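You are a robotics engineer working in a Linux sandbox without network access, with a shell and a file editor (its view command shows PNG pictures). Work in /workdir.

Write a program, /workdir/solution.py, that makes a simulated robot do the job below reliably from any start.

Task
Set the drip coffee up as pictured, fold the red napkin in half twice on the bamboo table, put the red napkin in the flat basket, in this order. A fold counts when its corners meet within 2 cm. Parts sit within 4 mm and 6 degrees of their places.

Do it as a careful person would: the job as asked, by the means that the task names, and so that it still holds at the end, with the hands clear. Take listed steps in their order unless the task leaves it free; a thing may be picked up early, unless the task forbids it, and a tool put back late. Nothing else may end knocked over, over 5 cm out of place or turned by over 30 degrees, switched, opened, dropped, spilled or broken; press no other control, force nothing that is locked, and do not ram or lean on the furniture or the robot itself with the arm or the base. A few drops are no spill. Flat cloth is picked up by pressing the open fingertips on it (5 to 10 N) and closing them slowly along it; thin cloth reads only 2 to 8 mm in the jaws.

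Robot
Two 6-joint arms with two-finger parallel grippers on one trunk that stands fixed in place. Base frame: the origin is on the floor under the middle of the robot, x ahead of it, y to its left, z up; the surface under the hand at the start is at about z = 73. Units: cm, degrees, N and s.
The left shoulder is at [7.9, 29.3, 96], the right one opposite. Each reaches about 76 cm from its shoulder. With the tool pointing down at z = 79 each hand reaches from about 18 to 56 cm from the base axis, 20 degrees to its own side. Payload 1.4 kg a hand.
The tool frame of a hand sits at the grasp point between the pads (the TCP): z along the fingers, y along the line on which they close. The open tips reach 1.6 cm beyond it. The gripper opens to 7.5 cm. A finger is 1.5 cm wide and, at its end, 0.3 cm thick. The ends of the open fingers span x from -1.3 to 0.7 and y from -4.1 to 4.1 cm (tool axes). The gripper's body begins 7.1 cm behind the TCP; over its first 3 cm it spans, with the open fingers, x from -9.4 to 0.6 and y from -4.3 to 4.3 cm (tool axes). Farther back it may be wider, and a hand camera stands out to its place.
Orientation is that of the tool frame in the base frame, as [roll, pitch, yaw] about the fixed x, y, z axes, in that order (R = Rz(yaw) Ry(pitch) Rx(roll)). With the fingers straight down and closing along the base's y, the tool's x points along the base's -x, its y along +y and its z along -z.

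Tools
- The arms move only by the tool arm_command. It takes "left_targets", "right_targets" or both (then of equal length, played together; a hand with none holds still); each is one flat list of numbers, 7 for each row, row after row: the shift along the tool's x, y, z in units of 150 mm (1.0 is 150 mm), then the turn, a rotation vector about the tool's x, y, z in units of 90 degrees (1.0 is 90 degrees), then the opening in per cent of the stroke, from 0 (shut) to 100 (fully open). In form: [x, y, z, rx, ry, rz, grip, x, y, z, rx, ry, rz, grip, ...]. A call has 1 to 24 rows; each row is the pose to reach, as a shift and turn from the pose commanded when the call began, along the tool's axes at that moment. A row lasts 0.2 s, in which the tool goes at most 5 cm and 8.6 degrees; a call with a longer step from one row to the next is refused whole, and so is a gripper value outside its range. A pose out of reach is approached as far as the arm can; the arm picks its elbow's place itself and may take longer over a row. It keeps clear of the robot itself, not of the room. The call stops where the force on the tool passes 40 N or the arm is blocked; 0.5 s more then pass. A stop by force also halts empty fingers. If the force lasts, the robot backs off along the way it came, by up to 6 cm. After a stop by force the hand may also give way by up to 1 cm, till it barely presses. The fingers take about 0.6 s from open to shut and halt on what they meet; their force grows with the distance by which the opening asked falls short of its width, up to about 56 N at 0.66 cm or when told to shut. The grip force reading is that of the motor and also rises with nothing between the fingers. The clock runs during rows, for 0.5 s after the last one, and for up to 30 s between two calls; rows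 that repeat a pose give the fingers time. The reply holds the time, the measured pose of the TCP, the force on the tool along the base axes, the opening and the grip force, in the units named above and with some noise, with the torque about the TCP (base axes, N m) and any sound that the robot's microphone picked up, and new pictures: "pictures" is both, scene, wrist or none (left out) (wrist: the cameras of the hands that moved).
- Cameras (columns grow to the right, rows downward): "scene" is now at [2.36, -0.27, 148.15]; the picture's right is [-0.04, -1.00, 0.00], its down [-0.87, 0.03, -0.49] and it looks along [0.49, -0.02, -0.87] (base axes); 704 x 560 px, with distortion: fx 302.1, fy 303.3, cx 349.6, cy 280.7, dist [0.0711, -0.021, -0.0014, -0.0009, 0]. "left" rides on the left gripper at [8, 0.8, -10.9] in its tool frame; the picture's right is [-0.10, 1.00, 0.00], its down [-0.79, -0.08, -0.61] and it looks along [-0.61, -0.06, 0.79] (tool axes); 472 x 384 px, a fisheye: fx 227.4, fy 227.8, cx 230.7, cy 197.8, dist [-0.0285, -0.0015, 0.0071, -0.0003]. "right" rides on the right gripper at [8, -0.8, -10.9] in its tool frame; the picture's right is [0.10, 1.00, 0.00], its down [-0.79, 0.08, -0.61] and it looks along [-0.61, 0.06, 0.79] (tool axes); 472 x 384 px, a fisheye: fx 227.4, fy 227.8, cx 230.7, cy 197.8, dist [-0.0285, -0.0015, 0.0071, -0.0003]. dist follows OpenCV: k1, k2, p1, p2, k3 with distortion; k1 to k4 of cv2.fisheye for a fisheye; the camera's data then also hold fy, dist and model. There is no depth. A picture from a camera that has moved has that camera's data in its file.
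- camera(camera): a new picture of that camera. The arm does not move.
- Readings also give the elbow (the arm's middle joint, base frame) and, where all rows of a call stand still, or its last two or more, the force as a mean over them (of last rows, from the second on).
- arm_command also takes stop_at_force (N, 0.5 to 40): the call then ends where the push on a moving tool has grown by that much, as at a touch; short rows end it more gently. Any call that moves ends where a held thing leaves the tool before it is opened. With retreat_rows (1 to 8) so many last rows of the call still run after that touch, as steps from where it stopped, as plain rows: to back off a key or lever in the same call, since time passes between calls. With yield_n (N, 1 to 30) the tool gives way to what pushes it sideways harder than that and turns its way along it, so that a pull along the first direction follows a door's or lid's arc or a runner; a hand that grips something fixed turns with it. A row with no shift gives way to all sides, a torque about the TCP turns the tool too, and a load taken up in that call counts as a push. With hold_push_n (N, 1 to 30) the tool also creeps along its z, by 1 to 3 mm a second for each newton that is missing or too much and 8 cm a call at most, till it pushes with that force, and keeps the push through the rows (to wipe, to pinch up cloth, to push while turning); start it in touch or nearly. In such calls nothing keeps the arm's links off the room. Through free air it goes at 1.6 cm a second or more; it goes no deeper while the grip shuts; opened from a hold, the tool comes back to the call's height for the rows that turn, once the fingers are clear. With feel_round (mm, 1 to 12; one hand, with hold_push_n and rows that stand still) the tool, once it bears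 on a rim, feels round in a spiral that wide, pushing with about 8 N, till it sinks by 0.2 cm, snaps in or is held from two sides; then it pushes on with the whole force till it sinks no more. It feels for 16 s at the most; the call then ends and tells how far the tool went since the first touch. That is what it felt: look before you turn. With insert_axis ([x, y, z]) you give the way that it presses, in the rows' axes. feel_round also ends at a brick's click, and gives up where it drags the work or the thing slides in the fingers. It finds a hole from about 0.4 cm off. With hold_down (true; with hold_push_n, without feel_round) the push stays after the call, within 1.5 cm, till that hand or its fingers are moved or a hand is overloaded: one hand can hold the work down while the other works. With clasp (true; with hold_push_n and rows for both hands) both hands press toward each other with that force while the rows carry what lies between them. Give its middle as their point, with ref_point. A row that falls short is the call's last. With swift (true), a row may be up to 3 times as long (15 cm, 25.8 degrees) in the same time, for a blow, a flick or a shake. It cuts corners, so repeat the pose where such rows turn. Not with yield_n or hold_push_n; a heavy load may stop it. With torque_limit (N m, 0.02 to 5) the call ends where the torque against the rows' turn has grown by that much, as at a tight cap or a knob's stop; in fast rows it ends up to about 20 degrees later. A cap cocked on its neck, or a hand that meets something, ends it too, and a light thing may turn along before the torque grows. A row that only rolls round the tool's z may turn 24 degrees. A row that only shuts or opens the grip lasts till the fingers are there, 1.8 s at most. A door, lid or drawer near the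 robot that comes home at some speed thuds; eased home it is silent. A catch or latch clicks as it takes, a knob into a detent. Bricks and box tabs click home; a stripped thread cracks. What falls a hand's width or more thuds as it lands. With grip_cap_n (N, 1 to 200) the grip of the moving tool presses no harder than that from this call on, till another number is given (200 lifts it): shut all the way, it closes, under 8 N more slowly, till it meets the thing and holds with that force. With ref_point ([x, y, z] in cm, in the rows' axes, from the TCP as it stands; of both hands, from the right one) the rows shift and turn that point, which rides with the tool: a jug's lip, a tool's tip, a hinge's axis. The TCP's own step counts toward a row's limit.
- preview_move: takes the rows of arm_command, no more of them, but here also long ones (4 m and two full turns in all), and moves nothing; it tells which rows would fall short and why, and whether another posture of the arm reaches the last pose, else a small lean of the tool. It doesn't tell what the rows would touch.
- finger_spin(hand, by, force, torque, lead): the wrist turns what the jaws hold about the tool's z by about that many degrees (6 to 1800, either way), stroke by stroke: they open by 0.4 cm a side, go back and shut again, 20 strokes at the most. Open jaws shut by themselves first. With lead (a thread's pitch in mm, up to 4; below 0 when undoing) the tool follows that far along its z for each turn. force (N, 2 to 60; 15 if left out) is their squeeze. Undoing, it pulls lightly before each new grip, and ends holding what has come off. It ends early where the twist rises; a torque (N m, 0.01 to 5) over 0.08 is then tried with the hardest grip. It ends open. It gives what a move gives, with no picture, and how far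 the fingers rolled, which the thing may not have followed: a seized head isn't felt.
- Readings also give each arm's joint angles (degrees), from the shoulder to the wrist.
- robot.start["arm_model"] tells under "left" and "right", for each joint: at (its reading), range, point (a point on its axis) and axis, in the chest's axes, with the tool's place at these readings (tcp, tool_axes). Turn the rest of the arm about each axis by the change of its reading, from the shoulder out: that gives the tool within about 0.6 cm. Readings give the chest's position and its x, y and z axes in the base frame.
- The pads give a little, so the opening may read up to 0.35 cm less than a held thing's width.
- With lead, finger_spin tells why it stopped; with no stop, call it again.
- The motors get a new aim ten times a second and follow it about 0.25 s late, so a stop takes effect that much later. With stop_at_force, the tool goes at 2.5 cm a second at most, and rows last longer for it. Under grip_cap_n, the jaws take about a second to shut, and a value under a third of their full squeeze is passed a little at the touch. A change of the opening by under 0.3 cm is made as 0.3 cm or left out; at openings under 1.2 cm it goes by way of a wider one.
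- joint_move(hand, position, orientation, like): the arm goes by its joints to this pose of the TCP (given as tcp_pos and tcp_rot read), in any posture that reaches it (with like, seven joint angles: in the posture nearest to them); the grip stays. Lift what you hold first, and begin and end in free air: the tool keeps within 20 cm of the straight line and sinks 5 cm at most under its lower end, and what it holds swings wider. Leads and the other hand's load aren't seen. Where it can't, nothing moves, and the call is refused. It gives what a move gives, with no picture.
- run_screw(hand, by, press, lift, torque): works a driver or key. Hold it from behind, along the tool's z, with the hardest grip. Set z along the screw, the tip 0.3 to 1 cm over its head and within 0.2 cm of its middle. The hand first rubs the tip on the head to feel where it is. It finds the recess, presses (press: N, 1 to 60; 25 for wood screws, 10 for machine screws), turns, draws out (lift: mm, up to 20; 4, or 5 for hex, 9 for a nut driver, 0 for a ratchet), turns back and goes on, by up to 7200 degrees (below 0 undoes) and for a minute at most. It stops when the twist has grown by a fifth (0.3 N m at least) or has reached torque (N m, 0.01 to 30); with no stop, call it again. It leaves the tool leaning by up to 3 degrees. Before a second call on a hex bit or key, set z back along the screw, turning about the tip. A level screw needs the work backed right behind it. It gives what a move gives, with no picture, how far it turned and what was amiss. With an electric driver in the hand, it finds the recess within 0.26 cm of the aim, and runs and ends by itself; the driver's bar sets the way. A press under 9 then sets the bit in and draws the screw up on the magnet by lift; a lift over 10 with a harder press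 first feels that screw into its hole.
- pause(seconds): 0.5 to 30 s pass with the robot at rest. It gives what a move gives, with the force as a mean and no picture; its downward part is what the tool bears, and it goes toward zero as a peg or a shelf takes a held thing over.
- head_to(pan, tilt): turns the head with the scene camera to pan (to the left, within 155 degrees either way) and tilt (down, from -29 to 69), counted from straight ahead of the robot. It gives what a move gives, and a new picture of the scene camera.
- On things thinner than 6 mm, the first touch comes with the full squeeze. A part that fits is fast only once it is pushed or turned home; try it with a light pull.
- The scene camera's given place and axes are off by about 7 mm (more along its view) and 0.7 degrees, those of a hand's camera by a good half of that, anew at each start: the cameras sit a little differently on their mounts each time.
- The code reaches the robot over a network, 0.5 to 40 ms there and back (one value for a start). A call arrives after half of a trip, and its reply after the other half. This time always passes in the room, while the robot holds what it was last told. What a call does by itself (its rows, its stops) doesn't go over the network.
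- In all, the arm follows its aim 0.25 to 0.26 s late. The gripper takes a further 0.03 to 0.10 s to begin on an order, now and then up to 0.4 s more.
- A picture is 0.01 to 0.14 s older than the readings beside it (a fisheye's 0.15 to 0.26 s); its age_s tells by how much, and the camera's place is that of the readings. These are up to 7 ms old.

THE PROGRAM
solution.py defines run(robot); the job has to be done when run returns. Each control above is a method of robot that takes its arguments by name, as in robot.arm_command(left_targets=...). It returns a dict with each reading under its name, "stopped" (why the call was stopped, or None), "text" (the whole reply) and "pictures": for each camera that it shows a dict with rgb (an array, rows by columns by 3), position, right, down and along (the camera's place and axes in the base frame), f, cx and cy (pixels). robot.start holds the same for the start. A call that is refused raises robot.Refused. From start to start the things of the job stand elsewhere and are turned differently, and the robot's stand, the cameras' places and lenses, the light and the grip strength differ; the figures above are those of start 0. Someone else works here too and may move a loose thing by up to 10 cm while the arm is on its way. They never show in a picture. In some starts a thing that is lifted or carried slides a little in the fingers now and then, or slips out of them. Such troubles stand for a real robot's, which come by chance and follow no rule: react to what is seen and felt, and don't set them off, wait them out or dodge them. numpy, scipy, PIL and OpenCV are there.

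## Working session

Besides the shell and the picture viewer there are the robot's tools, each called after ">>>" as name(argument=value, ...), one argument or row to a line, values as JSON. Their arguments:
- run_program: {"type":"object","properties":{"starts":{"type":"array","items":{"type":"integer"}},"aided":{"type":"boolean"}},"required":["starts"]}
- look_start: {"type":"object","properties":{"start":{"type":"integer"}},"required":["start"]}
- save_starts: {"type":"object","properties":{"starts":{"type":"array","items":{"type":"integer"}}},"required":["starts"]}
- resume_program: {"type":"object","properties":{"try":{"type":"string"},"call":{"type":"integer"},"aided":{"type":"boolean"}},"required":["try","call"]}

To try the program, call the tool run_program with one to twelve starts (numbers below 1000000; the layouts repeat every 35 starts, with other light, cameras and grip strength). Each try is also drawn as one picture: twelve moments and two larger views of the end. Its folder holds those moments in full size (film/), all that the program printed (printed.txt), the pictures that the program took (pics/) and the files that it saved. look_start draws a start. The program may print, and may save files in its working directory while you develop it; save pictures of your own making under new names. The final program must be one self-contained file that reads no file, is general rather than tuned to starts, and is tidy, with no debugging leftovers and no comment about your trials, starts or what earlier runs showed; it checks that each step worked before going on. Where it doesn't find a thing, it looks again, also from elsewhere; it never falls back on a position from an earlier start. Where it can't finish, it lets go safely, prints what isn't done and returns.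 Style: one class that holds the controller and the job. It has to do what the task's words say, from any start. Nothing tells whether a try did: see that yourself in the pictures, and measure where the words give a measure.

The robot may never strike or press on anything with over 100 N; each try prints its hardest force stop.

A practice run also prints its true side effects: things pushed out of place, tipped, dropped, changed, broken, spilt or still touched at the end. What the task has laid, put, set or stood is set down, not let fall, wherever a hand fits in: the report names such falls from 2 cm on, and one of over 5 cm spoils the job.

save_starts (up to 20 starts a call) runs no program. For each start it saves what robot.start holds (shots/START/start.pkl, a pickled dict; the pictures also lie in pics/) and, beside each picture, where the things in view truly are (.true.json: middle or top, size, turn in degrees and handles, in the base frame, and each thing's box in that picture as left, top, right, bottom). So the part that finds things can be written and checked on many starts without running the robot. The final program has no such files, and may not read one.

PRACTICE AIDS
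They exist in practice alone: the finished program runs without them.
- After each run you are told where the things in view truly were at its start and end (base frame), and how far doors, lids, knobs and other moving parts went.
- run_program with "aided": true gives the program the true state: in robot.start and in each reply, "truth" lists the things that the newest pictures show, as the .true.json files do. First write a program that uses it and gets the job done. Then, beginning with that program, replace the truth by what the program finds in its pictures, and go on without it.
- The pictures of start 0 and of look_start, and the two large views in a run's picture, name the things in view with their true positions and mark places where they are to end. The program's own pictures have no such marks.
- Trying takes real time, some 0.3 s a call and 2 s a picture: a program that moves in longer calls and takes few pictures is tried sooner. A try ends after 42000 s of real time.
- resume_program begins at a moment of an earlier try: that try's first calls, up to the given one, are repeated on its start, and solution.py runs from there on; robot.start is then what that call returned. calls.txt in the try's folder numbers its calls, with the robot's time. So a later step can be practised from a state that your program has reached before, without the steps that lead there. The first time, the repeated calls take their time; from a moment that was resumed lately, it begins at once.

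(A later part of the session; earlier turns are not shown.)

```bash
cd /workdir; cat runs/010_start6/out.txt | cut -c1-260; ls runs/010_start6; wc -l src/*.py
```

```text
#1 t1 w3 survey>park>travel l 21 [26.93 -0.84 99.23] lag [  4.9  -42.    -0.65] F [0.2, 1.2, -1.8] gap 7.5 0.0 
#2 t4 w9 survey>park>travel r 13 [ 22.06 -40.95  99.89] lag [ 0.02  0.   -0.11] F [1.3, -0.4, 0.3] gap 7.5 0.0 
  obs0 s  
#5 t11 w24 take>park>travel l 34 [27.47 23.51 98.98] lag [  5.5  -17.58  -1.01] F [0.1, -0.6, 0.4] gap 7.5 0.1 
  obs1 r  ser:99 lid:92 tea:85 pre:68 tum:54  | tumbler off [-17.82   5.41  -1.  ] tilt 0.1 ERR [ 0.04  0.09 -0.05] ttilt 0
#6 t16 w38 take>travel r 23 [ 37.4  -12.13  86.19] lag [0.08 0.18 0.2 ] F [0.2, 0.3, -0.3] gap 7.5 0.0 
  obs2 r  ser:83 lid:95 pre:56 tum!34/45  | tumbler off [-17.81   5.41  -1.  ] tilt 0.1 ERR [ 0.07  0.1  -0.05] ttilt 0
#7 t19 w45 take r 9 [ 37.95 -13.22  80.19] lag [0.09 0.1  0.21] F [-0.1, 0.1, -0.1] gap 7.5 0.1 
  obs3 r  ser:82 lid:100 pre:65 tum!35/35  | tumbler off [-17.8    5.41  -1.  ] tilt 0.1 ERR [ 0.07  0.09 -0.05] ttilt 0
#8 t20 w49 take>nudge r 3 [ 37.94 -13.26  79.85] lag [0.05 0.14 0.19] F [-0.6, 1.2, 0.4] gap 7.5 0.0 
  obs4 r  ser:80 lid:100 pre:62 tum!37/41  | tumbler off [-17.8    5.41  -0.99] tilt 0.1 ERR [ 0.07  0.09 -0.04] ttilt 0
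#9 t22 w53 take>nudge r 3 [ 37.98 -13.33  79.83] lag [0.07 0.13 0.16] F [-0.6, 0.1, 0.1] gap 7.5 0.0 
  obs5 r  ser:81 lid:97 pre:59 tum:44  | tumbler off [-17.79   5.41  -0.99] tilt 0.1 ERR [ 0.08  0.09 -0.04] ttilt 0
#10 t23 w58 take>nudge r 3 [ 37.95 -13.43  79.7 ] lag [ 0.01  0.   -0.01] F [0.1, 0.9, 0.0] gap 7.5 0.2 
  obs6 r  ser:81 lid:95 pre:59 tum:44  | tumbler off [-17.79   5.4   -1.  ] tilt 0.1 ERR [ 0.08  0.09 -0.05] ttilt 0
#11 t24 w62 take>nudge r 3 [ 37.94 -13.41  79.7 ] lag [-0.03 -0.08 -0.18] F [0.0, 0.3, -0.2] gap 7.5 0.1 
#12 t26 w65 take>fingers r 4 [ 37.99 -13.32  79.78] lag [ 0.05  0.04 -0.08] F [0.2, -0.5, 0.0] gap 6.0 0.0 
#13 t28 w68 take>fingers r 3 [ 38.   -13.32  79.79] lag [ 0.06  0.03 -0.07] F [0.9, 0.5, 0.5] gap 5.49 20.8 
  obs7 r  ser:90 lid:97 tea:86 pre:75 tum:47  | tumbler off [-18.7    4.83   0.2 ] tilt 0.7 ERR [-0.39 -0.26 -0.15] ttilt 1
#14 t29 w75 take r 6 [ 37.68 -13.52  81.09] lag [-0.36 -0.19 -0.58] F [0.2, 0.5, -1.7] gap 5.49 21.2 
  obs8 r  ser:88 tum:48  | tumbler off [-0.85 -0.43  2.25] tilt 3.0 ERR [-0.61  0.06 -0.11] ttilt 1
#15 t33 w89 set_down>travel r 15 [ 56.12 -18.83  83.02] lag [-0.22  0.08 -0.25] F [-1.3, -0.2, -1.2] gap 5.49 21.0 
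  obs9 r  ser:81 tum:47  | tumbler off [-0.41 -0.48  0.94] tilt 1.1 ERR [-0.61  0.12 -0.01] ttilt 1
#16 t35 w96 set_down r 6 [ 56.43 -18.88  81.7 ] lag [-0.39 -0.24 -0.69] F [-2.5, -0.5, -0.9] gap 5.49 20.9 
  obs10 r  ser:88 tum:47  | tumbler off [-0.13  0.02  1.19] tilt 0.4 ERR [-0.68  0.01 -0.06] ttilt 1
#17 t36 w102 set_down>nudge r 3 [ 56.68 -18.4   81.94] lag [-0.36 -0.17 -0.64] F [2.4, -0.1, -1.6] gap 5.49 21.1 
  obs11 r  ser:87 tum:47  | tumbler off [0.11 0.06 1.2 ] tilt 0.1 ERR [-0.67  0.04 -0.05] ttilt 2
#18 t37 w107 set_down>nudge r 3 [ 56.9  -18.37  81.93] lag [-0.29 -0.12 -0.65] F [-0.1, 0.2, -0.7] gap 5.49 21.1 
  obs12 r  ser:86 tum:50  | tumbler off [-0.02  0.03  1.06] tilt 0.2 ERR [-0.7   0.    0.01] ttilt 2
#19 t38 w112 set_down>nudge r 3 [ 56.82 -18.4   81.78] lag [-0.33 -0.1  -0.74] F [0.8, -0.3, -1.0] gap 5.49 20.8 
  obs13 r  ser:88 tum:47  | tumbler off [ 0.   -0.01  1.1 ] tilt 0.1 ERR [-0.68 -0.03 -0.06] ttilt 2
#20 t40 w118 set_down>nudge r 3 [ 56.87 -18.42  81.81] lag [-0.32 -0.1  -0.27] F [-0.3, -0.1, -1.2] gap 5.49 21.1 
  obs14 r  ser:88 tum:45  | tumbler off [0.2  0.03 0.95] tilt 0.4 ERR [-0.7   0.01 -0.01] ttilt 2
#21 t41 w124 set_down>nudge r 3 [ 57.05 -18.38  81.65] lag [-0.16 -0.07 -0.01] F [1.0, -0.4, -0.5] gap 5.49 20.8 
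  obs15 r  ser:87 tum:47  | tumbler off [0.19 0.03 0.95] tilt 0.3 ERR [-0.71  0.01  0.  ] ttilt 2
#22 t42 w130 set_down>nudge r 3 [ 57.08 -18.38  81.66] lag [-0.01 -0.04  0.42] F [-0.5, -0.8, 0.5] gap 5.49 21.3 
  obs16 r  ser:89 tum:45  | tumbler off [0.2  0.02 0.96] tilt 0.5 ERR [-0.71 -0.01  0.01] ttilt 2
#23 t43 w136 set_down>nudge r 3 [ 57.1  -18.4   81.65] lag [ 0.15 -0.06  0.85] F [-1.5, -0.1, 1.9] gap 5.49 20.3 
  obs17 r  ser:91 tum:51  | tumbler off [0.2  0.01 0.96] tilt 0.9 ERR [-0.73 -0.02  0.01] ttilt 2
#24 t44 w141 set_down>nudge r 3 [ 57.08 -18.41  81.64] lag [ 0.27 -0.07  1.26] F [-1.2, 0.1, 5.1] gap 5.49 21.1 
  obs18 r  ser:84 tum:45  | tumbler off [0.2  0.03 0.99] tilt 0.3 ERR [-0.7   0.01  0.03] ttilt 2
#25 t46 w147 set_down>nudge r 3 [ 57.15 -18.36  81.65] lag [0.37 0.02 1.41] F [-1.3, 0.5, 3.5] gap 5.49 20.8 
  obs19 r  ser:88 tum:51  | tumbler off [-0.45 -0.12  1.12] tilt 1.2 ERR [-0.74 -0.02  0.06] ttilt 0
#26 t48 w155 set_down r 7 [ 56.69 -18.48  81.78] lag [-0.28 -0.1  -0.42] F [0.0, 0.3, -0.9] gap 5.49 21.4 
  obs20 r  ser:88 tum:50  | tumbler off [-0.07  0.07  1.  ] tilt 0.4 ERR [-0.73 -0.06  0.04] ttilt 2
#27 t49 w159 set_down>nudge r 3 [ 56.96 -18.34  81.64] lag [-0.32 -0.07 -0.57] F [-0.2, 0.3, 0.4] gap 5.49 20.9 
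  obs21 r  ser:89 tum:50  | tumbler off [-0.05  0.05  1.01] tilt 0.2 ERR [-0.72 -0.07  0.05] ttilt 2
#28 t50 w165 set_down>nudge r 3 [ 56.98 -18.35  81.65] lag [-0.36 -0.02 -0.72] F [0.8, 0.7, -1.5] gap 5.49 20.9 
  obs22 r  ser:85 tum:51  | tumbler off [-0.05 -0.    1.02] tilt 0.3 ERR [-0.71 -0.12  0.07] ttilt 2
#29 t52 w170 set_down>nudge r 3 [ 56.98 -18.4   81.67] lag [-0.39 -0.04 -0.85] F [0.5, 0.7, -1.4] gap 5.49 20.9 
  obs23 r  ser:84 tum:51  | tumbler off [-0.06  0.06  1.01] tilt 0.3 ERR [-0.82  0.05 -0.05] ttilt 2
#30 t53 w175 set_down>nudge r 3 [ 56.99 -18.32  81.65] lag [-0.4   0.05 -0.4 ] F [-3.6, -1.5, -0.3] gap 5.49 20.9 
  obs24 r  ser:87 tum:48  | tumbler off [0.21 0.06 1.01] tilt 0.3 ERR [-0.77 -0.07  0.06] ttilt 2
#31 t54 w180 set_down>nudge r 3 [ 57.21 -18.34  81.65] lag [-0.23  0.02 -0.  ] F [0.3, 1.5, 0.9] gap 5.49 20.8 
  obs25 r  ser:91 tum:44  | tumbler off [0.21 0.05 1.01] tilt 0.7 ERR [-0.71 -0.08  0.05] ttilt 2
#32 t55 w185 set_down>nudge r 3 [ 57.17 -18.36  81.64] lag [-0.09  0.03  0.4 ] F [-0.6, 0.5, 1.1] gap 5.49 20.8 
  obs26 r  ser:89 tum:49  | tumbler off [0.21 0.05 1.02] tilt 0.5 ERR [-0.7  -0.07  0.06] ttilt 2
#33 t56 w190 set_down>nudge r 3 [ 57.19 -18.35  81.64] lag [0.05 0.11 0.82] F [-1.4, 0.9, 1.7] gap 5.49 21.1 
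  obs27 r  ser:88 tum:44  | tumbler off [0.21 0.05 1.02] tilt 0.6 ERR [-0.7  -0.08  0.07] ttilt 2
#34 t58 w195 set_down>nudge r 3 [ 57.18 -18.35  81.64] lag [0.2  0.14 1.25] F [0.0, -0.1, 4.4] gap 5.49 21.0 
  obs28 r  ser:90 tum:44  | tumbler off [0.21 0.03 1.02] tilt 0.5 ERR [-0.69 -0.1   0.07] ttilt 2
#35 t59 w200 set_down>nudge r 3 [ 57.19 -18.37  81.64] lag [0.32 0.13 1.42] F [-0.6, -0.3, 4.9] gap 5.49 21.1 
  obs29 r  ser:84 tum:53  | tumbler off [-0.28 -0.06  1.09] tilt 0.9 ERR [-0.79 -0.07  0.13] ttilt 1
#36 t61 w208 set_down r 7 [ 56.86 -18.42  81.7 ] lag [-0.19  0.   -0.44] F [-0.3, -0.1, -1.5] gap 5.49 21.0 
  obs30 r  ser:87 tum:52  | tumbler off [-0.19 -0.05  1.07] tilt 0.5 ERR [-0.73 -0.07  0.11] ttilt 2
#37 t62 w213 set_down>nudge r 3 [ 56.91 -18.43  81.67] lag [-0.32 -0.08 -0.52] F [0.4, 0.4, -1.5] gap 5.49 21.1 
  obs31 r  ser:88 tum:53  | tumbler off [-0.08 -0.02  1.07] tilt 0.3 ERR [-0.73 -0.03  0.12] ttilt 2
#38 t64 w218 set_down>nudge r 3 [ 57.   -18.39  81.66] lag [-0.34 -0.07 -0.6 ] F [1.4, -0.1, -0.9] gap 5.49 21.2 
  obs32 r  ser:86 tum:46  | tumbler off [-0.08 -0.02  1.12] tilt 0.4 ERR [-0.72 -0.03  0.17] ttilt 2
#39 t65 w223 set_down>nudge r 3 [ 57.01 -18.39  81.7 ] lag [-0.37 -0.08 -0.63] F [-1.1, -1.0, -1.3] gap 5.49 20.3 
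  obs33 r  ser:88 tum:43  | tumbler off [-0.08 -0.02  1.13] tilt 0.5 ERR [-0.72 -0.04  0.07] ttilt 2
#40 t66 w228 set_down>nudge r 3 [ 57.01 -18.39  81.71] lag [-0.4  -0.09 -0.66] F [0.2, -0.9, -1.1] gap 5.49 21.1 
  obs34 r  ser:89 tum:47  | tumbler off [0.   0.   1.07] tilt 0.4 ERR [-0.75 -0.02  0.11] ttilt 2
#41 t67 w233 set_down>nudge r 3 [ 57.08 -18.38  81.64] lag [-0.38 -0.07 -0.77] F [1.1, -1.0, -1.1] gap 5.49 20.6 
  obs35 r  ser:88 tum:50  | tumbler off [-0.01 -0.01  1.08] tilt 0.5 ERR [-0.75 -0.03  0.12] ttilt 2
#42 t68 w238 set_down>nudge r 3 [ 57.06 -18.39  81.64] lag [-0.35 -0.1  -0.35] F [0.7, 1.3, 1.5] gap 5.49 20.8 
  obs36 r  ser:85 tum:50  | tumbler off [-0.04 -0.    1.09] tilt 0.7 ERR [-0.77 -0.11  0.13] ttilt 2
#43 t70 w243 set_down>nudge r 3 [ 57.04 -18.35  81.63] lag [-0.33 -0.06  0.1 ] F [1.3, 0.3, 1.7] gap 5.49 21.1 
  obs37 r  ser:91 tum:50  | tumbler off [-0.04 -0.01  1.08] tilt 0.3 ERR [-0.79 -0.02  0.13] ttilt 3
#44 t71 w247 set_down>nudge r 3 [ 56.99 -18.38  81.61] lag [-0.33 -0.08  0.5 ] F [0.0, 0.2, 2.9] gap 5.49 20.7 
  obs38 r  ser:88 tum:55  | tumbler off [-0.03  0.    1.07] tilt 0.2 ERR [-0.81 -0.02  0.11] ttilt 3
#45 t72 w252 set_down>nudge r 3 [ 56.96 -18.38  81.6 ] lag [-0.38 -0.06  0.91] F [-0.7, -0.9, 4.0] gap 5.49 21.2 
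  obs39 r  ser:87 tum:56  | tumbler off [-0.01  0.    1.06] tilt 0.2 ERR [-0.79 -0.02  0.1 ] ttilt 3
#46 t73 w257 set_down>nudge r 3 [ 56.99 -18.38  81.58] lag [-0.4  -0.07  1.3 ] F [-3.0, -0.6, 5.2] gap 5.49 20.8 
  obs40 r  ser:89 tum:64  | tumbler off [0.02 0.01 1.08] tilt 0.2 ERR [-0.74 -0.01  0.13] ttilt 3
#47 t74 w263 set_down>nudge r 3 [ 57.07 -18.37  81.61] lag [-0.23 -0.06  1.44] F [-1.2, -0.1, 4.6] gap 5.49 21.0 
#48 t78 w270 set_down>fingers r 5 [ 57.04 -18.39  81.6 ] lag [-0.26 -0.08  1.43] F [-0.1, -0.7, -0.2] gap 6.1 0.0 
  obs41 r  ser:89 tum!33/44  | tumbler off [-0.01 -0.02  1.06] tilt 0.3 ERR [ 0.13 -0.04  0.41] ttilt 12
#49 t79 w275 set_down>fingers r 4 [ 57.06 -18.39  81.58] lag [-0.23 -0.09  1.45] F [-0.4, -0.3, 1.2] gap 7.49 0.2 
  obs42 r  ser:91 tum!20/40  | tumbler off [-0.01 -0.02  1.06] tilt 0.3 ERR [ 0.13 -0.04  0.41] ttilt 12
#50 t82 w280 set_down>travel_up r 8 [ 56.04 -18.6   85.3 ] lag [ 0.   -0.08 -0.38] F [-0.4, -0.8, 0.0] gap 7.49 0.0 
#51 t86 w289 survey>park>travel l 18 [27.48 23.6  98.98] lag [  5.56 -17.51  -1.  ] F [-0.2, 0.1, -1.0] gap 7.5 0.1 
#52 t91 w299 survey>park>travel r 22 [ 22.29 -40.85  99.94] lag [ 0.26  0.13 -0.08] F [-1.6, 0.9, -1.5] gap 7.49 0.0 
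  obs43 s  ser:91 phi:78 lid:98 tea:82 pre:82 pot:57 tum!22/46 bas:73  | tumbler off [-0.01 -0.02  1.06] tilt 0.3 ERR [ 0.13 -0.04  0.41] ttilt 12
#54 t96 w310 survey>park>travel l 19 [25.79 28.79 98.97] lag [  6.35 -17.31  -1.04] F [0.5, -0.3, 0.0] gap 7.5 0.1 
#55 t98 w312 survey>park>travel r 5 [ 19.42 -45.87  99.95] lag [-0.07  0.13 -0.04] F [-0.5, 1.3, -0.4] gap 7.49 0.2 
  obs44 s  ser:90 phi:76 lid:94 tea:84 pre:82 pot:59 tum:24/52 bas:81  | tumbler off [-1.01  0.36  1.04] tilt 0.8 ERR [-0.92  0.3   0.39] ttilt 12
#57 t104 w324 take>park>travel l 16 [27.53 23.47 98.97] lag [  5.6  -17.72  -1.01] F [0.1, -0.8, 1.0] gap 7.5 0.0 
  obs45 r  ser:91 tum!18/35  | tumbler off [-1.01  0.36  1.04] tilt 0.8 ERR [-0.92  0.3   0.39] ttilt 12
#59 t110 w337 take>travel r 27 [ 55.42 -18.39  87.92] lag [-0.01 -0.07  0.38] F [0.7, -0.4, 0.1] gap 7.49 0.1 
#60 t114 w344 survey>park>travel l 18 [27.57 23.53 98.93] lag [  5.56 -17.56  -1.06] F [0.2, -1.2, 0.8] gap 7.5 0.0 
#61 t119 w352 survey>park>travel r 23 [ 22.17 -40.83  99.99] lag [ 0.12  0.11 -0.  ] F [-0.8, 0.0, -0.9] gap 7.49 0.1 
  obs46 s  ser:89 phi:78 lid:98 tea:82 pre:70 pot:59 tum:52 bas:73  | tumbler off [-1.01  0.38  1.05] tilt 1.6 ERR [-0.98  0.31  0.39] ttilt 12
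#63 t125 w366 take>park>travel l 18 [27.54 23.5  98.94] lag [  5.56 -17.63  -1.03] F [1.0, -1.0, -0.5] gap 7.5 0.2 
  obs47 r  ser:90 tum!16/37  | tumbler off [-1.01  0.38  1.05] tilt 1.6 ERR [-0.98  0.31  0.39] ttilt 12
#65 t131 w379 take>travel r 26 [ 55.49 -18.43  88.  ] lag [ 0.1  -0.09  0.47] F [0.5, 1.0, 0.0] gap 7.49 0.1 
#66 t136 w390 survey>park>travel l 18 [27.6  23.36 99.04] lag [  5.63 -17.8   -0.94] F [0.6, -0.4, 0.3] gap 7.5 0.1 
#67 t141 w400 survey>park>travel r 23 [ 22.25 -40.96  99.83] lag [ 0.17 -0.02 -0.18] F [0.3, 0.3, 0.0] gap 7.49 0.0 
  obs48 s  ser:90 phi:78 lid:98 tea:86 pre:82 pot:63 tum:52 bas:73  | tumbler off [-1.    0.38  1.05] tilt 2.0 ERR [-0.99  0.32  0.39] ttilt 12
Traceback (most recent call last):
  File "solution.py", line 1065, in run
    try: j.run()
         ~~~~~^^
  File "solution.py", line 1013, in run
    self.set_up_coffee()
    ~~~~~~~~~~~~~~~~~~^^
  File "solution.py", line 1005, in set_up_coffee
    raise Trouble(f'the {name} is not in its place')
<run_path>.Trouble: the tumbler is not in its place

END 68 10.000533888
calls.txt
film
film.png
log.pkl
out.txt
pics
printed.txt
solution.py
  131 src/10_geom.py
   68 src/20_shapes.py
  215 src/30_vision.py
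   53 src/35_search.py
  145 src/40_plan.py
  296 src/50_class.py
  111 src/60_coffee.py
 1019 total
```

```bash
cd /workdir; cat src/0*.py src/10_geom.py src/20_shapes.py src/30_vision.py
```

```text
"""Sets up the drip coffee, folds the red napkin twice and lays it in the flat basket.

The arms' readings are off by degrees, so one Kalman filter holds the errors of the arms and the
cameras together with the poses of the things. Each picture updates it by fitting the things' edges.
Units are cm and degrees; a pose is a 4 x 4 matrix.
"""
import itertools

import cv2
import numpy as np
from numpy.linalg import norm

TABLE = 73.0
SIDE = {'left': -1, 'right': 1}
JOINT_LOW = np.array([-148, -88, 14, -88, 2, -118])
JOINT_HIGH = np.array([173, 118, 175, 88, 178, 118])
STROKE = 7.5
TIP = 1.6


# ---------------------------------------------------------------- poses and the arm's kinematics

def turn(axis, angle):
    c, s = np.cos(np.radians(angle)), np.sin(np.radians(angle))
    i, j = (axis + 1) % 3, (axis + 2) % 3
    pose = np.eye(4)
    pose[i, i], pose[i, j], pose[j, i], pose[j, j] = c, -s, s, c
    return pose


def shift(x=0.0, y=0.0, z=0.0):
    pose = np.eye(4)
    pose[:3, 3] = x, y, z
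    return pose


def invert(pose):
    back = np.eye(4)
    back[:3, :3] = pose[:3, :3].T
    back[:3, 3] = -pose[:3, 3] @ pose[:3, :3]
    return back


def carry(pose, points):
    return np.asarray(points) @ pose[:3, :3].T + pose[:3, 3]


def twist(vector):
    """The pose for a shift and a rotation vector."""
    pose = shift(*vector[:3])
    pose[:3, :3] = cv2.Rodrigues(np.radians(np.asarray(vector[3:], float)))[0]
    return pose


def untwist(pose):
    axis = np.array([pose[2, 1] - pose[1, 2], pose[0, 2] - pose[2, 0], pose[1, 0] - pose[0, 1]]) / 2
    sine = max(norm(axis), 1e-12)
    angle = np.degrees(np.arctan2(sine, (np.trace(pose) - 2) / 2))
    return np.concatenate([pose[:3, 3], axis * angle / sine])


def blend(start, end, share):
    return start @ twist(untwist(invert(start) @ end) * share)


def heading(vector):
    return np.degrees(np.arctan2(vector[1], vector[0]))


def tool_pose(point, yaw, lean=0.0):
    """Fingers down, then leaning so that they point toward the heading yaw."""
    return shift(*point) @ turn(2, yaw) @ turn(1, 180 - lean)


FLANGE_TO_TOOL = shift(16.63, 0, -4.4) @ turn(1, 90)


def links(hand, q):
    """The poses of the arm's six joints and of the tool."""
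    s = SIDE[hand]
    steps = [shift(6, -30 * s, 96) @ turn(2, s * q[0]), shift(2) @ turn(1, q[1]),
             shift(z=26.4) @ turn(1, q[2] - 90), shift(24.5, 0, 6) @ turn(1, q[3]),
             shift(7.4) @ turn(2, s * (90 - q[4])), turn(0, s * q[5]), FLANGE_TO_TOOL]
    return list(itertools.accumulate(steps, np.matmul))


def joints(hand, pose):
    """The joint angles for a tool pose; out of reach, the elbow is straight."""
    s = SIDE[hand]
    wrist = shift(-6, 30 * s, -96) @ pose @ invert(FLANGE_TO_TOOL)
    swing = heading(wrist[:2, 3])
    wrist = turn(2, -swing) @ wrist
    yaw, pitch = np.degrees(np.arcsin(np.clip(wrist[1, 0], -1, 1))), heading([wrist[0, 0], -wrist[2, 0]])
    roll = heading((turn(2, -yaw) @ turn(1, -pitch) @ wrist)[1:3, 1])
    out, _, up = wrist[:3, 3] - [2, 0, 0] - 7.4 * turn(1, pitch)[:3, 0]
    upper, fore = 26.4, np.hypot(24.5, 6)
    bend = np.arccos(np.clip((out ** 2 + up ** 2 - upper ** 2 - fore ** 2) / (2 * upper * fore), -1, 1))
    shoulder = heading([up, out]) - heading([upper + fore * np.cos(bend), fore * np.sin(bend)])
    elbow = np.degrees(bend) + heading([24.5, 6])
    return np.array([s * swing, shoulder, elbow, pitch - shoulder - elbow + 90, 90 - s * yaw, s * roll])


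def leeway(hand, pose):
    """Degrees to the nearest joint limit, counting the last of the elbow's stretch as one."""
    q = joints(hand, pose)
    return min((q - JOINT_LOW).min(), (JOINT_HIGH - q).min(), (q[2] - 26) / 2)


def joint_loads(hand, q):
    """The torques (N m) of the arm's own weight."""
    chain = links(hand, q)
    spots = [link[:3, 3] for link in chain]
    masses = [(1, 1.5, (spots[1] + spots[2]) / 2), (2, 1.0, (spots[2] + spots[3]) / 2),
              (3, 0.5, (spots[3] + spots[4]) / 2), (5, 0.9, carry(chain[6], [-3, 0, -9]))]
    s = SIDE[hand]
    loads = []
    for i, (axis, sign) in enumerate([(2, s), (1, 1), (1, 1), (1, 1), (2, -s), (0, s)]):
        lever = sum(kg * (middle - spots[i]) for link, kg, middle in masses if link >= i)
        loads.append(sign * chain[i][:3, axis] @ np.cross(lever, [0, 0, -0.0981]))
    return np.array(loads)


def derive(function, x, used, step=0.01):
    """A function's value and its Jacobian, which is worked out in the used columns only."""
    value = function(x)
    slope = np.zeros((len(value), len(x)))
    for i in used:
        moved = x.copy()
        moved[i] += step
        slope[:, i] = (function(moved) - value) / step
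    return value, slope


# ---------------------------------------------------------------- what the things look like

# How an edge shows: its kind, the weights of brightness, blueness and redness, and its half width.
STEP, RIDGE, CONTRAST = range(3)
DARK = (STEP, 1.0, 0, 0, 0.06)
STEEL = (STEP, 0, -1.6, 0.6, 0.08)
GLASS = (STEP, 0, -2.5, 2.5, 0.12)
GLASS_RIM = (RIDGE, 0.3, 1.5, -1.5, 0.25)
GREEN = (STEP, 0.3, 0, 3.0, 0.1)
GREEN_RIM = (RIDGE, 0.3, 0, -2.5, 0.28)
WHITE_RIM = (RIDGE, 0.8, 0.4, 0, 0.25)
GROOVE = (RIDGE, -2.5, 0, 0, 0.3)
WICKER = (STEP, 1.3, 0, 0, 0.15)
ANY = (CONTRAST, 0.8, 1.0, 1.0, 0.08)

# The rings on the server, as x, y and inner radius in its own frame.
SEATS = {'tumbler': (-3.69, 0.0, 2.53), 'pot': (4.82, 3.6, 2.03), 'tea': (4.82, -3.6, 1.63)}
BOARD, RING_TOP, RING_WALL = 1.0, 1.9, 0.44

# Level edges: look, the half that shows (1 near, -1 far, 0 both), radius, height, and, where they
# aren't zero, the middle and half the straight lengths. Each thing's origin is under its middle.
RINGS = {
    'server': [(DARK, 1, 2.07, 0.0, 0, 0, 6.4, 4.68), (DARK, -1, 2.07, BOARD, 0, 0, 6.38, 4.7)]
    + [(GROOVE, half, r + RING_WALL * (half > 0), 1.46, x, y) for x, y, r in SEATS.values() for half in (1, -1)],
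    'basket': [(WICKER, 1, 1.7, 0.16, 0, 0, 8.23, 8.23), (WICKER, -1, 1.45, 2.15, 0, 0, 8.3, 8.3)],
    'phin': [(DARK, 0, 2.44, 6.03), (STEEL, 0, 3.67, 0.8)],
    'tea': [(WHITE_RIM, 0, 2.24, 4.1), (ANY, 1, 1.55, 0.05)],
    'pot': [(GREEN_RIM, 0, 1.94, 4.41), (GREEN, 1, 1.9, 0.0)],
    'lid': [(STEEL, 0, 2.89, 0.68), (DARK, -1, 0.74, 2.92), (DARK, 1, 0.74, 1.66)],
    'press': [(STEEL, 0, 2.25, 0.28)],
    'tumbler': [(GLASS_RIM, 0, 2.64, 7.67), (GLASS, 0, 2.22, 0.74)],
}
# Side walls: look, then radius and height at the bottom and at the top.
WALLS = {
    'phin': [(ANY, 2.72, 1.4, 2.72, 5.2)],
    'tea': [(ANY, 2.05, 2.2, 2.3, 3.7)],
    'pot': [(GREEN, 1.85, 0.4, 1.95, 4.0)],
    'lid': [(DARK, 0.74, 1.7, 0.74, 2.9)],
    'press': [(ANY, 0.61, 2.8, 0.61, 3.9)],
    'tumbler': [(GLASS, 2.29, 1.0, 2.73, 7.3)],
}
# Rings of known colour: radius, height, brightness, and blueness and redness beyond the table's.
COLOURS = {
    'server': [(2.0, 1.0, 0.4, -0.05, 0.15), (5.5, 1.0, 0.4, -0.03, 0.13)],
    'basket': [(3.0, 0.4, 0.72, -0.05, 0.02), (6.0, 0.4, 0.72, -0.05, 0.02)],
    'phin': [(0.7, 6.0, 0.19, 0.29, -0.06), (1.6, 6.0, 0.19, 0.29, -0.06)],
    'tea': [(0.9, 3.3, 0.73, -0.3, -0.03), (1.4, 3.3, 0.73, -0.22, -0.03)],
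    'pot': [(0.8, 3.8, 1.13, 0.23, -0.12), (1.94, 4.4, 0.92, 0.19, -0.14)],
    'lid': [(0.1, 2.5, 0.25, 0.34, -0.13), (2.1, 0.9, 0.7, 0.32, -0.12)],
    'press': [(0.1, 2.0, 0.68, 0.3, -0.11), (1.5, 0.3, 0.7, 0.33, -0.13)],
    'tumbler': [(1.2, 0.8, 0.87, 0.11, -0.07), (1.5, 3.5, 0.9, 0.11, -0.08)],
}
# The room that each part takes, as cylinders: radius, bottom and top.
BODIES = {
    'tumbler': [(2.8, 0, 7.8)],
    'phin': [(2.7, 0, 6.1), (3.7, 0.5, 0.8)],
    'press': [(2.25, 0, 0.2), (0.25, 0, 2.7), (0.6, 2.7, 4.0)],
    'lid': [(2.9, 0, 0.7), (1.8, 0, 1.2), (0.7, 0, 3.1)],
    'pot': [(1.9, 0, 2.5), (2.08, 2.5, 4.6)],
    'tea': [(1.55, 0, 1.5), (2.05, 1.5, 3.0), (2.33, 3.0, 4.2)],
}
# A finger's outer edge on the camera's side and its inner edge on the far side, from the pad outward.
FINGER_BACK = np.array([[0.49, 0.33, 1.27], [0.5, 0.5, 0.37], [0.51, 0.64, -0.63], [0.52, 0.91, -1.63],
                        [0.54, 1.34, -2.63], [0.55, 1.74, -3.63], [0.56, 2.15, -4.63]])
FINGER_FACE = np.array([[-0.46, -0.02, 1.37], [-1.59, 0.02, 0.47], [-2.68, 0.08, -0.73], [-3.66, 0.14, -1.93],
                        [-4.7, 0.2, -3.13]])


# ---------------------------------------------------------------- finding edges in a picture

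def project(picture, points):
    """The pixels of points given in the camera's frame."""
    x, y, z = np.moveaxis(points, -1, 0)
    k = picture['dist']
    if picture['model'] == 'fisheye':
        r = np.hypot(x, y) + 1e-9
        angle = np.arctan2(r, z)
        a = np.minimum(angle, 1.3) ** 2
        scale = angle * (1 + a * (k[0] + a * (k[1] + a * (k[2] + a * k[3])))) / r
        u, v = x * scale, y * scale
    else:
        x, y = x / np.maximum(z, 1), y / np.maximum(z, 1)
        a = np.minimum(x * x + y * y, 3)
        scale = 1 + a * (k[0] + a * (k[1] + a * k[4]))
        u = x * scale + 2 * k[2] * x * y + k[3] * (a + 2 * x * x)
        v = y * scale + 2 * k[3] * x * y + k[2] * (a + 2 * y * y)
    return np.stack([u * picture['f'] + picture['cx'], v * picture['fy'] + picture['cy']], -1)


def camera_pose(picture):
    u, _, vt = np.linalg.svd(np.array([picture['right'], picture['down'], picture['along']], float).T)
    pose = shift(*picture['position'])
    pose[:3, :3] = u @ vt
    return pose


def colour_planes(rgb):
    """Brightness, blueness and redness, all free of the exposure."""
    smooth = cv2.GaussianBlur(np.asarray(rgb, np.float32), (0, 0), 0.8)
    grey = smooth.mean(2)
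    red, green, blue = np.moveaxis(np.log(smooth + 12), 2, 0)
    light = max(float(np.percentile(grey, 85)), 60.0)
    return np.dstack([grey / light, blue - (red + green) / 2, red - green])


def sample(image, pixels):
    pixels = np.asarray(pixels, np.float32)
    rows = pixels.reshape(-1, pixels.shape[-2], 2)
    parts = [cv2.remap(image, rows[i:i + 30000], None, cv2.INTER_LINEAR) for i in range(0, len(rows), 30000)]
    return np.concatenate(parts).reshape(pixels.shape[:-1] + image.shape[2:])


def edge_rows(points, along, outward, look):
    """Edge points, one a row: place, tangent, outward direction and look."""
    parts = [np.broadcast_to(part, (len(points), np.shape(part)[-1])) for part in (points, along, outward, look)]
    return np.hstack(parts)


def ring_edges(eye, look, half, radius, height, x=0, y=0, long=0, wide=0):
    count = int(np.clip(14 * radius, 10, 36)) // 4 * 4 if long == 0 else 12
    angles = (np.arange(count) + 0.5) * 2 * np.pi / count
    outward = np.column_stack([np.cos(angles), np.sin(angles), np.zeros(count)])
    points = radius * outward + np.sign(outward) * [long, wide, 0]
    if long:
        run = np.linspace(-1, 1, 13)
        for side in np.array([[1, 0, 0], [0, 1, 0], [-1, 0, 0], [0, -1, 0]]):
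            straight = (side + np.outer(run, side[[1, 0, 2]])) * [long, wide, 0] + radius * side
            points, outward = np.vstack([points, straight]), np.vstack([outward, np.tile(side, (len(run), 1))])
    points = points + [x, y, height]
    sight = (eye - points) / norm(eye - points, axis=1)[:, None]
    facing = (sight * outward).sum(1)
    shows = (facing * half >= (0.25 if look is GROOVE else 0)) & (sight[:, 2] > 0.12)
    return edge_rows(points, np.cross([0, 0, 1], outward), outward, look)[shows]


def wall_edges(eye, look, r0, z0, r1, z1):
    slope = (r1 - r0) / (z1 - z0)
    cosine = (r0 + slope * (eye[2] - z0)) / max(norm(eye[:2]), 1e-6)
    if cosine > 0.6:
        return np.zeros((0, 14))
    share = np.linspace(0, 1, int(2 * (z1 - z0)) + 1)[:, None]
    rows = []
    for side in (1, -1):
        outward = turn(2, heading(eye) + side * np.degrees(np.arccos(max(cosine, -1))))[:3, 0]
        bottom, top = r0 * outward + [0, 0, z0], r1 * outward + [0, 0, z1]
        rows.append(edge_rows(bottom + share * (top - bottom), (top - bottom) / (z1 - z0), outward, look))
    return np.vstack(rows)


def thing_edges(name, eye):
    """The edges of a thing that face an eye, all in the thing's frame."""
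    return np.vstack([ring_edges(eye, *ring) for ring in RINGS[name]]
                     + [wall_edges(eye, *wall) for wall in WALLS.get(name, [])])


def finger_edges(gap):
    rows = []
    for side, (line, outward) in itertools.product((1, -1), ((FINGER_BACK, 1), (FINGER_FACE, -1))):
        line = (line + [0, gap / 2, 0]) * [1, side, 1]
        steps = np.diff(line, axis=0)
        for share in (0.25, 0.75):
            rows.append(edge_rows(line[:-1] + share * steps, steps, [0, side * outward, 0], DARK))
    return np.vstack(rows)


def behind(points, eye, radius, bottom, top):
    """Whether an upright cylinder at the origin hides the points from the eye."""
    ray = eye - points
    rise = np.where(abs(ray[:, 2]) < 1e-6, 1e-6, ray[:, 2])
    first, last = np.sort([(bottom - points[:, 2]) / rise, (top - points[:, 2]) / rise], axis=0)
    first, last = np.maximum(first, 0), np.minimum(last, 1)
    nearest = np.clip(-(points[:, :2] * ray[:, :2]).sum(1) / ((ray[:, :2] ** 2).sum(1) + 1e-9), first, last)
    return (last > first) & (norm(points[:, :2] + nearest[:, None] * ray[:, :2], axis=1) < radius)


def unhidden_edges(name, poses, eye):
    """The edges of a thing that no part hides from the eye. One can see through the tumbler."""
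    edges = thing_edges(name, carry(invert(poses[name]), eye))
    for other in BODIES.keys() & poses.keys() - {'tumbler'}:
        there = invert(poses[other])
        points, grow = carry(there @ poses[name], edges[:, :3]), (-0.2 if other == name else 0.25)
        hidden = [behind(points, carry(there, eye), r + grow, z0 - grow, z1 + grow) for r, z0, z1 in BODIES[other]
                  if z1 - z0 + 2 * grow > 0]
        edges = edges[~np.any(hidden + [np.zeros(len(edges), bool)], axis=0)]
    return edges


def hand_mask(picture, tool, gap):
    """Ones where a hand camera sees past its own hand; tool is the hand's pose in the camera's frame."""
    mask = np.zeros(picture['planes'].shape[:2], np.uint8)
    cv2.circle(mask, (round(picture['cx']), round(picture['cy'])), 228, 1, -1)
    finger = np.vstack([[[0.5, 0, TIP], [0.5, 0.3, TIP]], FINGER_BACK, [[0.6, 2.6, -5.7], [-8, 0.3, -6]],
                        FINGER_FACE[::-1]]) + [0, gap / 2, 0]
    palm = [[0.6, y, -5.3] for y in range(-6, 7)] + [[4, 7, -9], [6, 3, -11], [6, -3, -11], [4, -7, -9]]
    for outline in (finger, finger * [1, -1, 1], palm):
        cv2.fillPoly(mask, [np.round(project(picture, carry(tool, outline))).astype(np.int32)], 0)
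    mask[round(picture['cy']) + 75:] = 0
    return cv2.erode(mask, np.ones((7, 7), np.uint8)).astype(np.float32)


def in_picture(picture, pose, edges):
    """The edges' pixels, their outward normals in the picture and their half widths in pixels."""
    points = carry(pose, edges[:, :3])
    pixels = project(picture, points)
    along, outward = (project(picture, points + 0.02 * edges[:, i:i + 3] @ pose[:3, :3].T) - pixels for i in (3, 6))
    normals = along[:, ::-1] * [1, -1] / (norm(along, axis=1)[:, None] + 1e-12)
    normals *= np.where((normals * outward).sum(1) < 0, -1, 1)[:, None]
    least = np.where(edges[:, 9] == RIDGE, 1.8, 1.1)
    return pixels, normals, np.maximum(edges[:, 13] * picture['f'] / norm(points, axis=1), least)


def strength(picture, edges, pixels, reach):
    """How much the picture looks like the edges at these pixels, when read at reach to both sides."""
    kind, weights = edges[:, 9], edges[:, 10:13].astype(np.float32)
    inner, middle, outer = (sample(picture['planes'], pixels + k * reach) * weights for k in (-1, 0, 1))
    step, ridge = (outer - inner).sum(-1), (2 * middle - inner - outer).sum(-1)
    return np.where(kind == STEP, step, np.where(kind == RIDGE, ridge, norm(outer - inner, axis=-1) - 0.04))


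def match(picture, pose, edges, offsets, blur=1.0):
    """How well the edges match, from 0 to 1, for each of many offsets in the camera's frame."""
    _, normals, widths = in_picture(picture, pose, edges)
    pixels = project(picture, (carry(pose, edges[:, :3]) + offsets[:, None]).astype(np.float32))
    value = strength(picture, edges, pixels, normals * np.maximum(widths, blur)[:, None])
    return (np.clip(value / 0.3, -0.5, 1) * sample(picture['clear'], pixels)).mean(1)


def best_offset(picture, pose, edges, spread):
    """The offset of the best match among those that the pose's covariance allows."""
    middle = carry(pose, edges[:, :3].mean(0))
    lever = np.hstack([pose[:3, :3], pose[:3, :3] @ np.cross(edges[:, :3].mean(0), np.eye(3)) * np.pi / 180])
    spread = lever @ spread @ lever.T + 0.05 ** 2 * np.eye(3)
    optics = derive(lambda point: project(picture, point), middle, range(3))[1]
    flat = optics @ spread @ optics.T
    variances, axes = np.linalg.eigh(flat)
    limits = np.minimum(3.5 * np.sqrt(variances) + 1, 70)
    grid = np.array(list(itertools.product(*(np.arange(-(k // 1.3), k // 1.3 + 1) * 1.3 for k in limits))))
    offsets = grid @ (spread @ optics.T @ np.linalg.solve(flat, axes)).T
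    score = match(picture, pose, edges, offsets, 1.5) - 0.008 * (grid ** 2 / (variances + 1)).sum(1)
    return offsets[np.argmax(score)]


def nearest_edges(picture, pose, edges, span):
    """For each edge point: where the picture shows it, its normal and whether it was found."""
    pixels, normals, widths = in_picture(picture, pose, edges)
    steps = np.arange(-span, span + 0.01, 0.5)
    value = strength(picture, edges, pixels + steps[:, None, None] * normals, normals * widths[:, None])
    best = np.clip(np.argmax(value * np.exp(-0.5 * (steps[:, None] / span) ** 2), 0), 1, len(steps) - 2)
    before, peak, after = (value[best + k, np.arange(len(edges))] for k in (-1, 0, 1))
    offset = 0.5 * (before - after) / np.minimum(before - 2 * peak + after, -1e-6)
    found = (peak > 0.07) & (abs(offset) < 1.5) & (sample(picture['clear'], pixels) > 0.9)
    return pixels + (steps[best] + 0.5 * np.clip(offset, -1.5, 1.5))[:, None] * normals, normals, found


def fit_edges(picture, pose, spread, edges_at):
    """Fits a thing's pose in the camera's frame, from a guess with covariance spread.

    Returns the pose, the share of its edges that were found, and the picture's evidence as a
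    matrix and a vector whose difference for a twist of that pose is a standard normal error.
    """
    guess = pose
    pose = shift(*best_offset(picture, pose, edges_at(pose), spread)) @ pose
    for span in (5, 4, 3, 2, 2):
        edges = edges_at(pose)
        if len(edges) < 6:
            return pose, 0.0, None
        pixels, normals, found = nearest_edges(picture, pose, edges, span)
        zoom = picture['f'] / norm(carry(pose, edges[:, :3]), axis=1)
        noise = np.hypot(0.25, 0.025 * zoom)
        for _ in range(2):
            miss, slope = derive(
                lambda v: ((project(picture, carry(pose @ twist(v), edges[:, :3])) - pixels) * normals).sum(1),
                np.zeros(6), range(6))
            weight = found / (1 + (miss / (noise * span * 0.6)) ** 2) / noise / np.sqrt(max(found.sum() / 14, 1))
            matrix, vector = slope * weight[:, None], -miss * weight
            back = untwist(invert(pose) @ guess)
            gain = np.linalg.solve(np.eye(6) + spread @ matrix.T @ matrix, spread @ matrix.T)
            step = back + gain @ (vector - matrix @ back)
            pose, vector, miss = pose @ twist(step), vector - matrix @ step, miss + slope @ step
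    basis, matrix = np.linalg.qr(matrix)
    return pose, np.mean(found & (abs(miss) < 2.5 * noise)), (matrix, basis.T @ vector)cat: 'src/0*.py': No such file or directory
```

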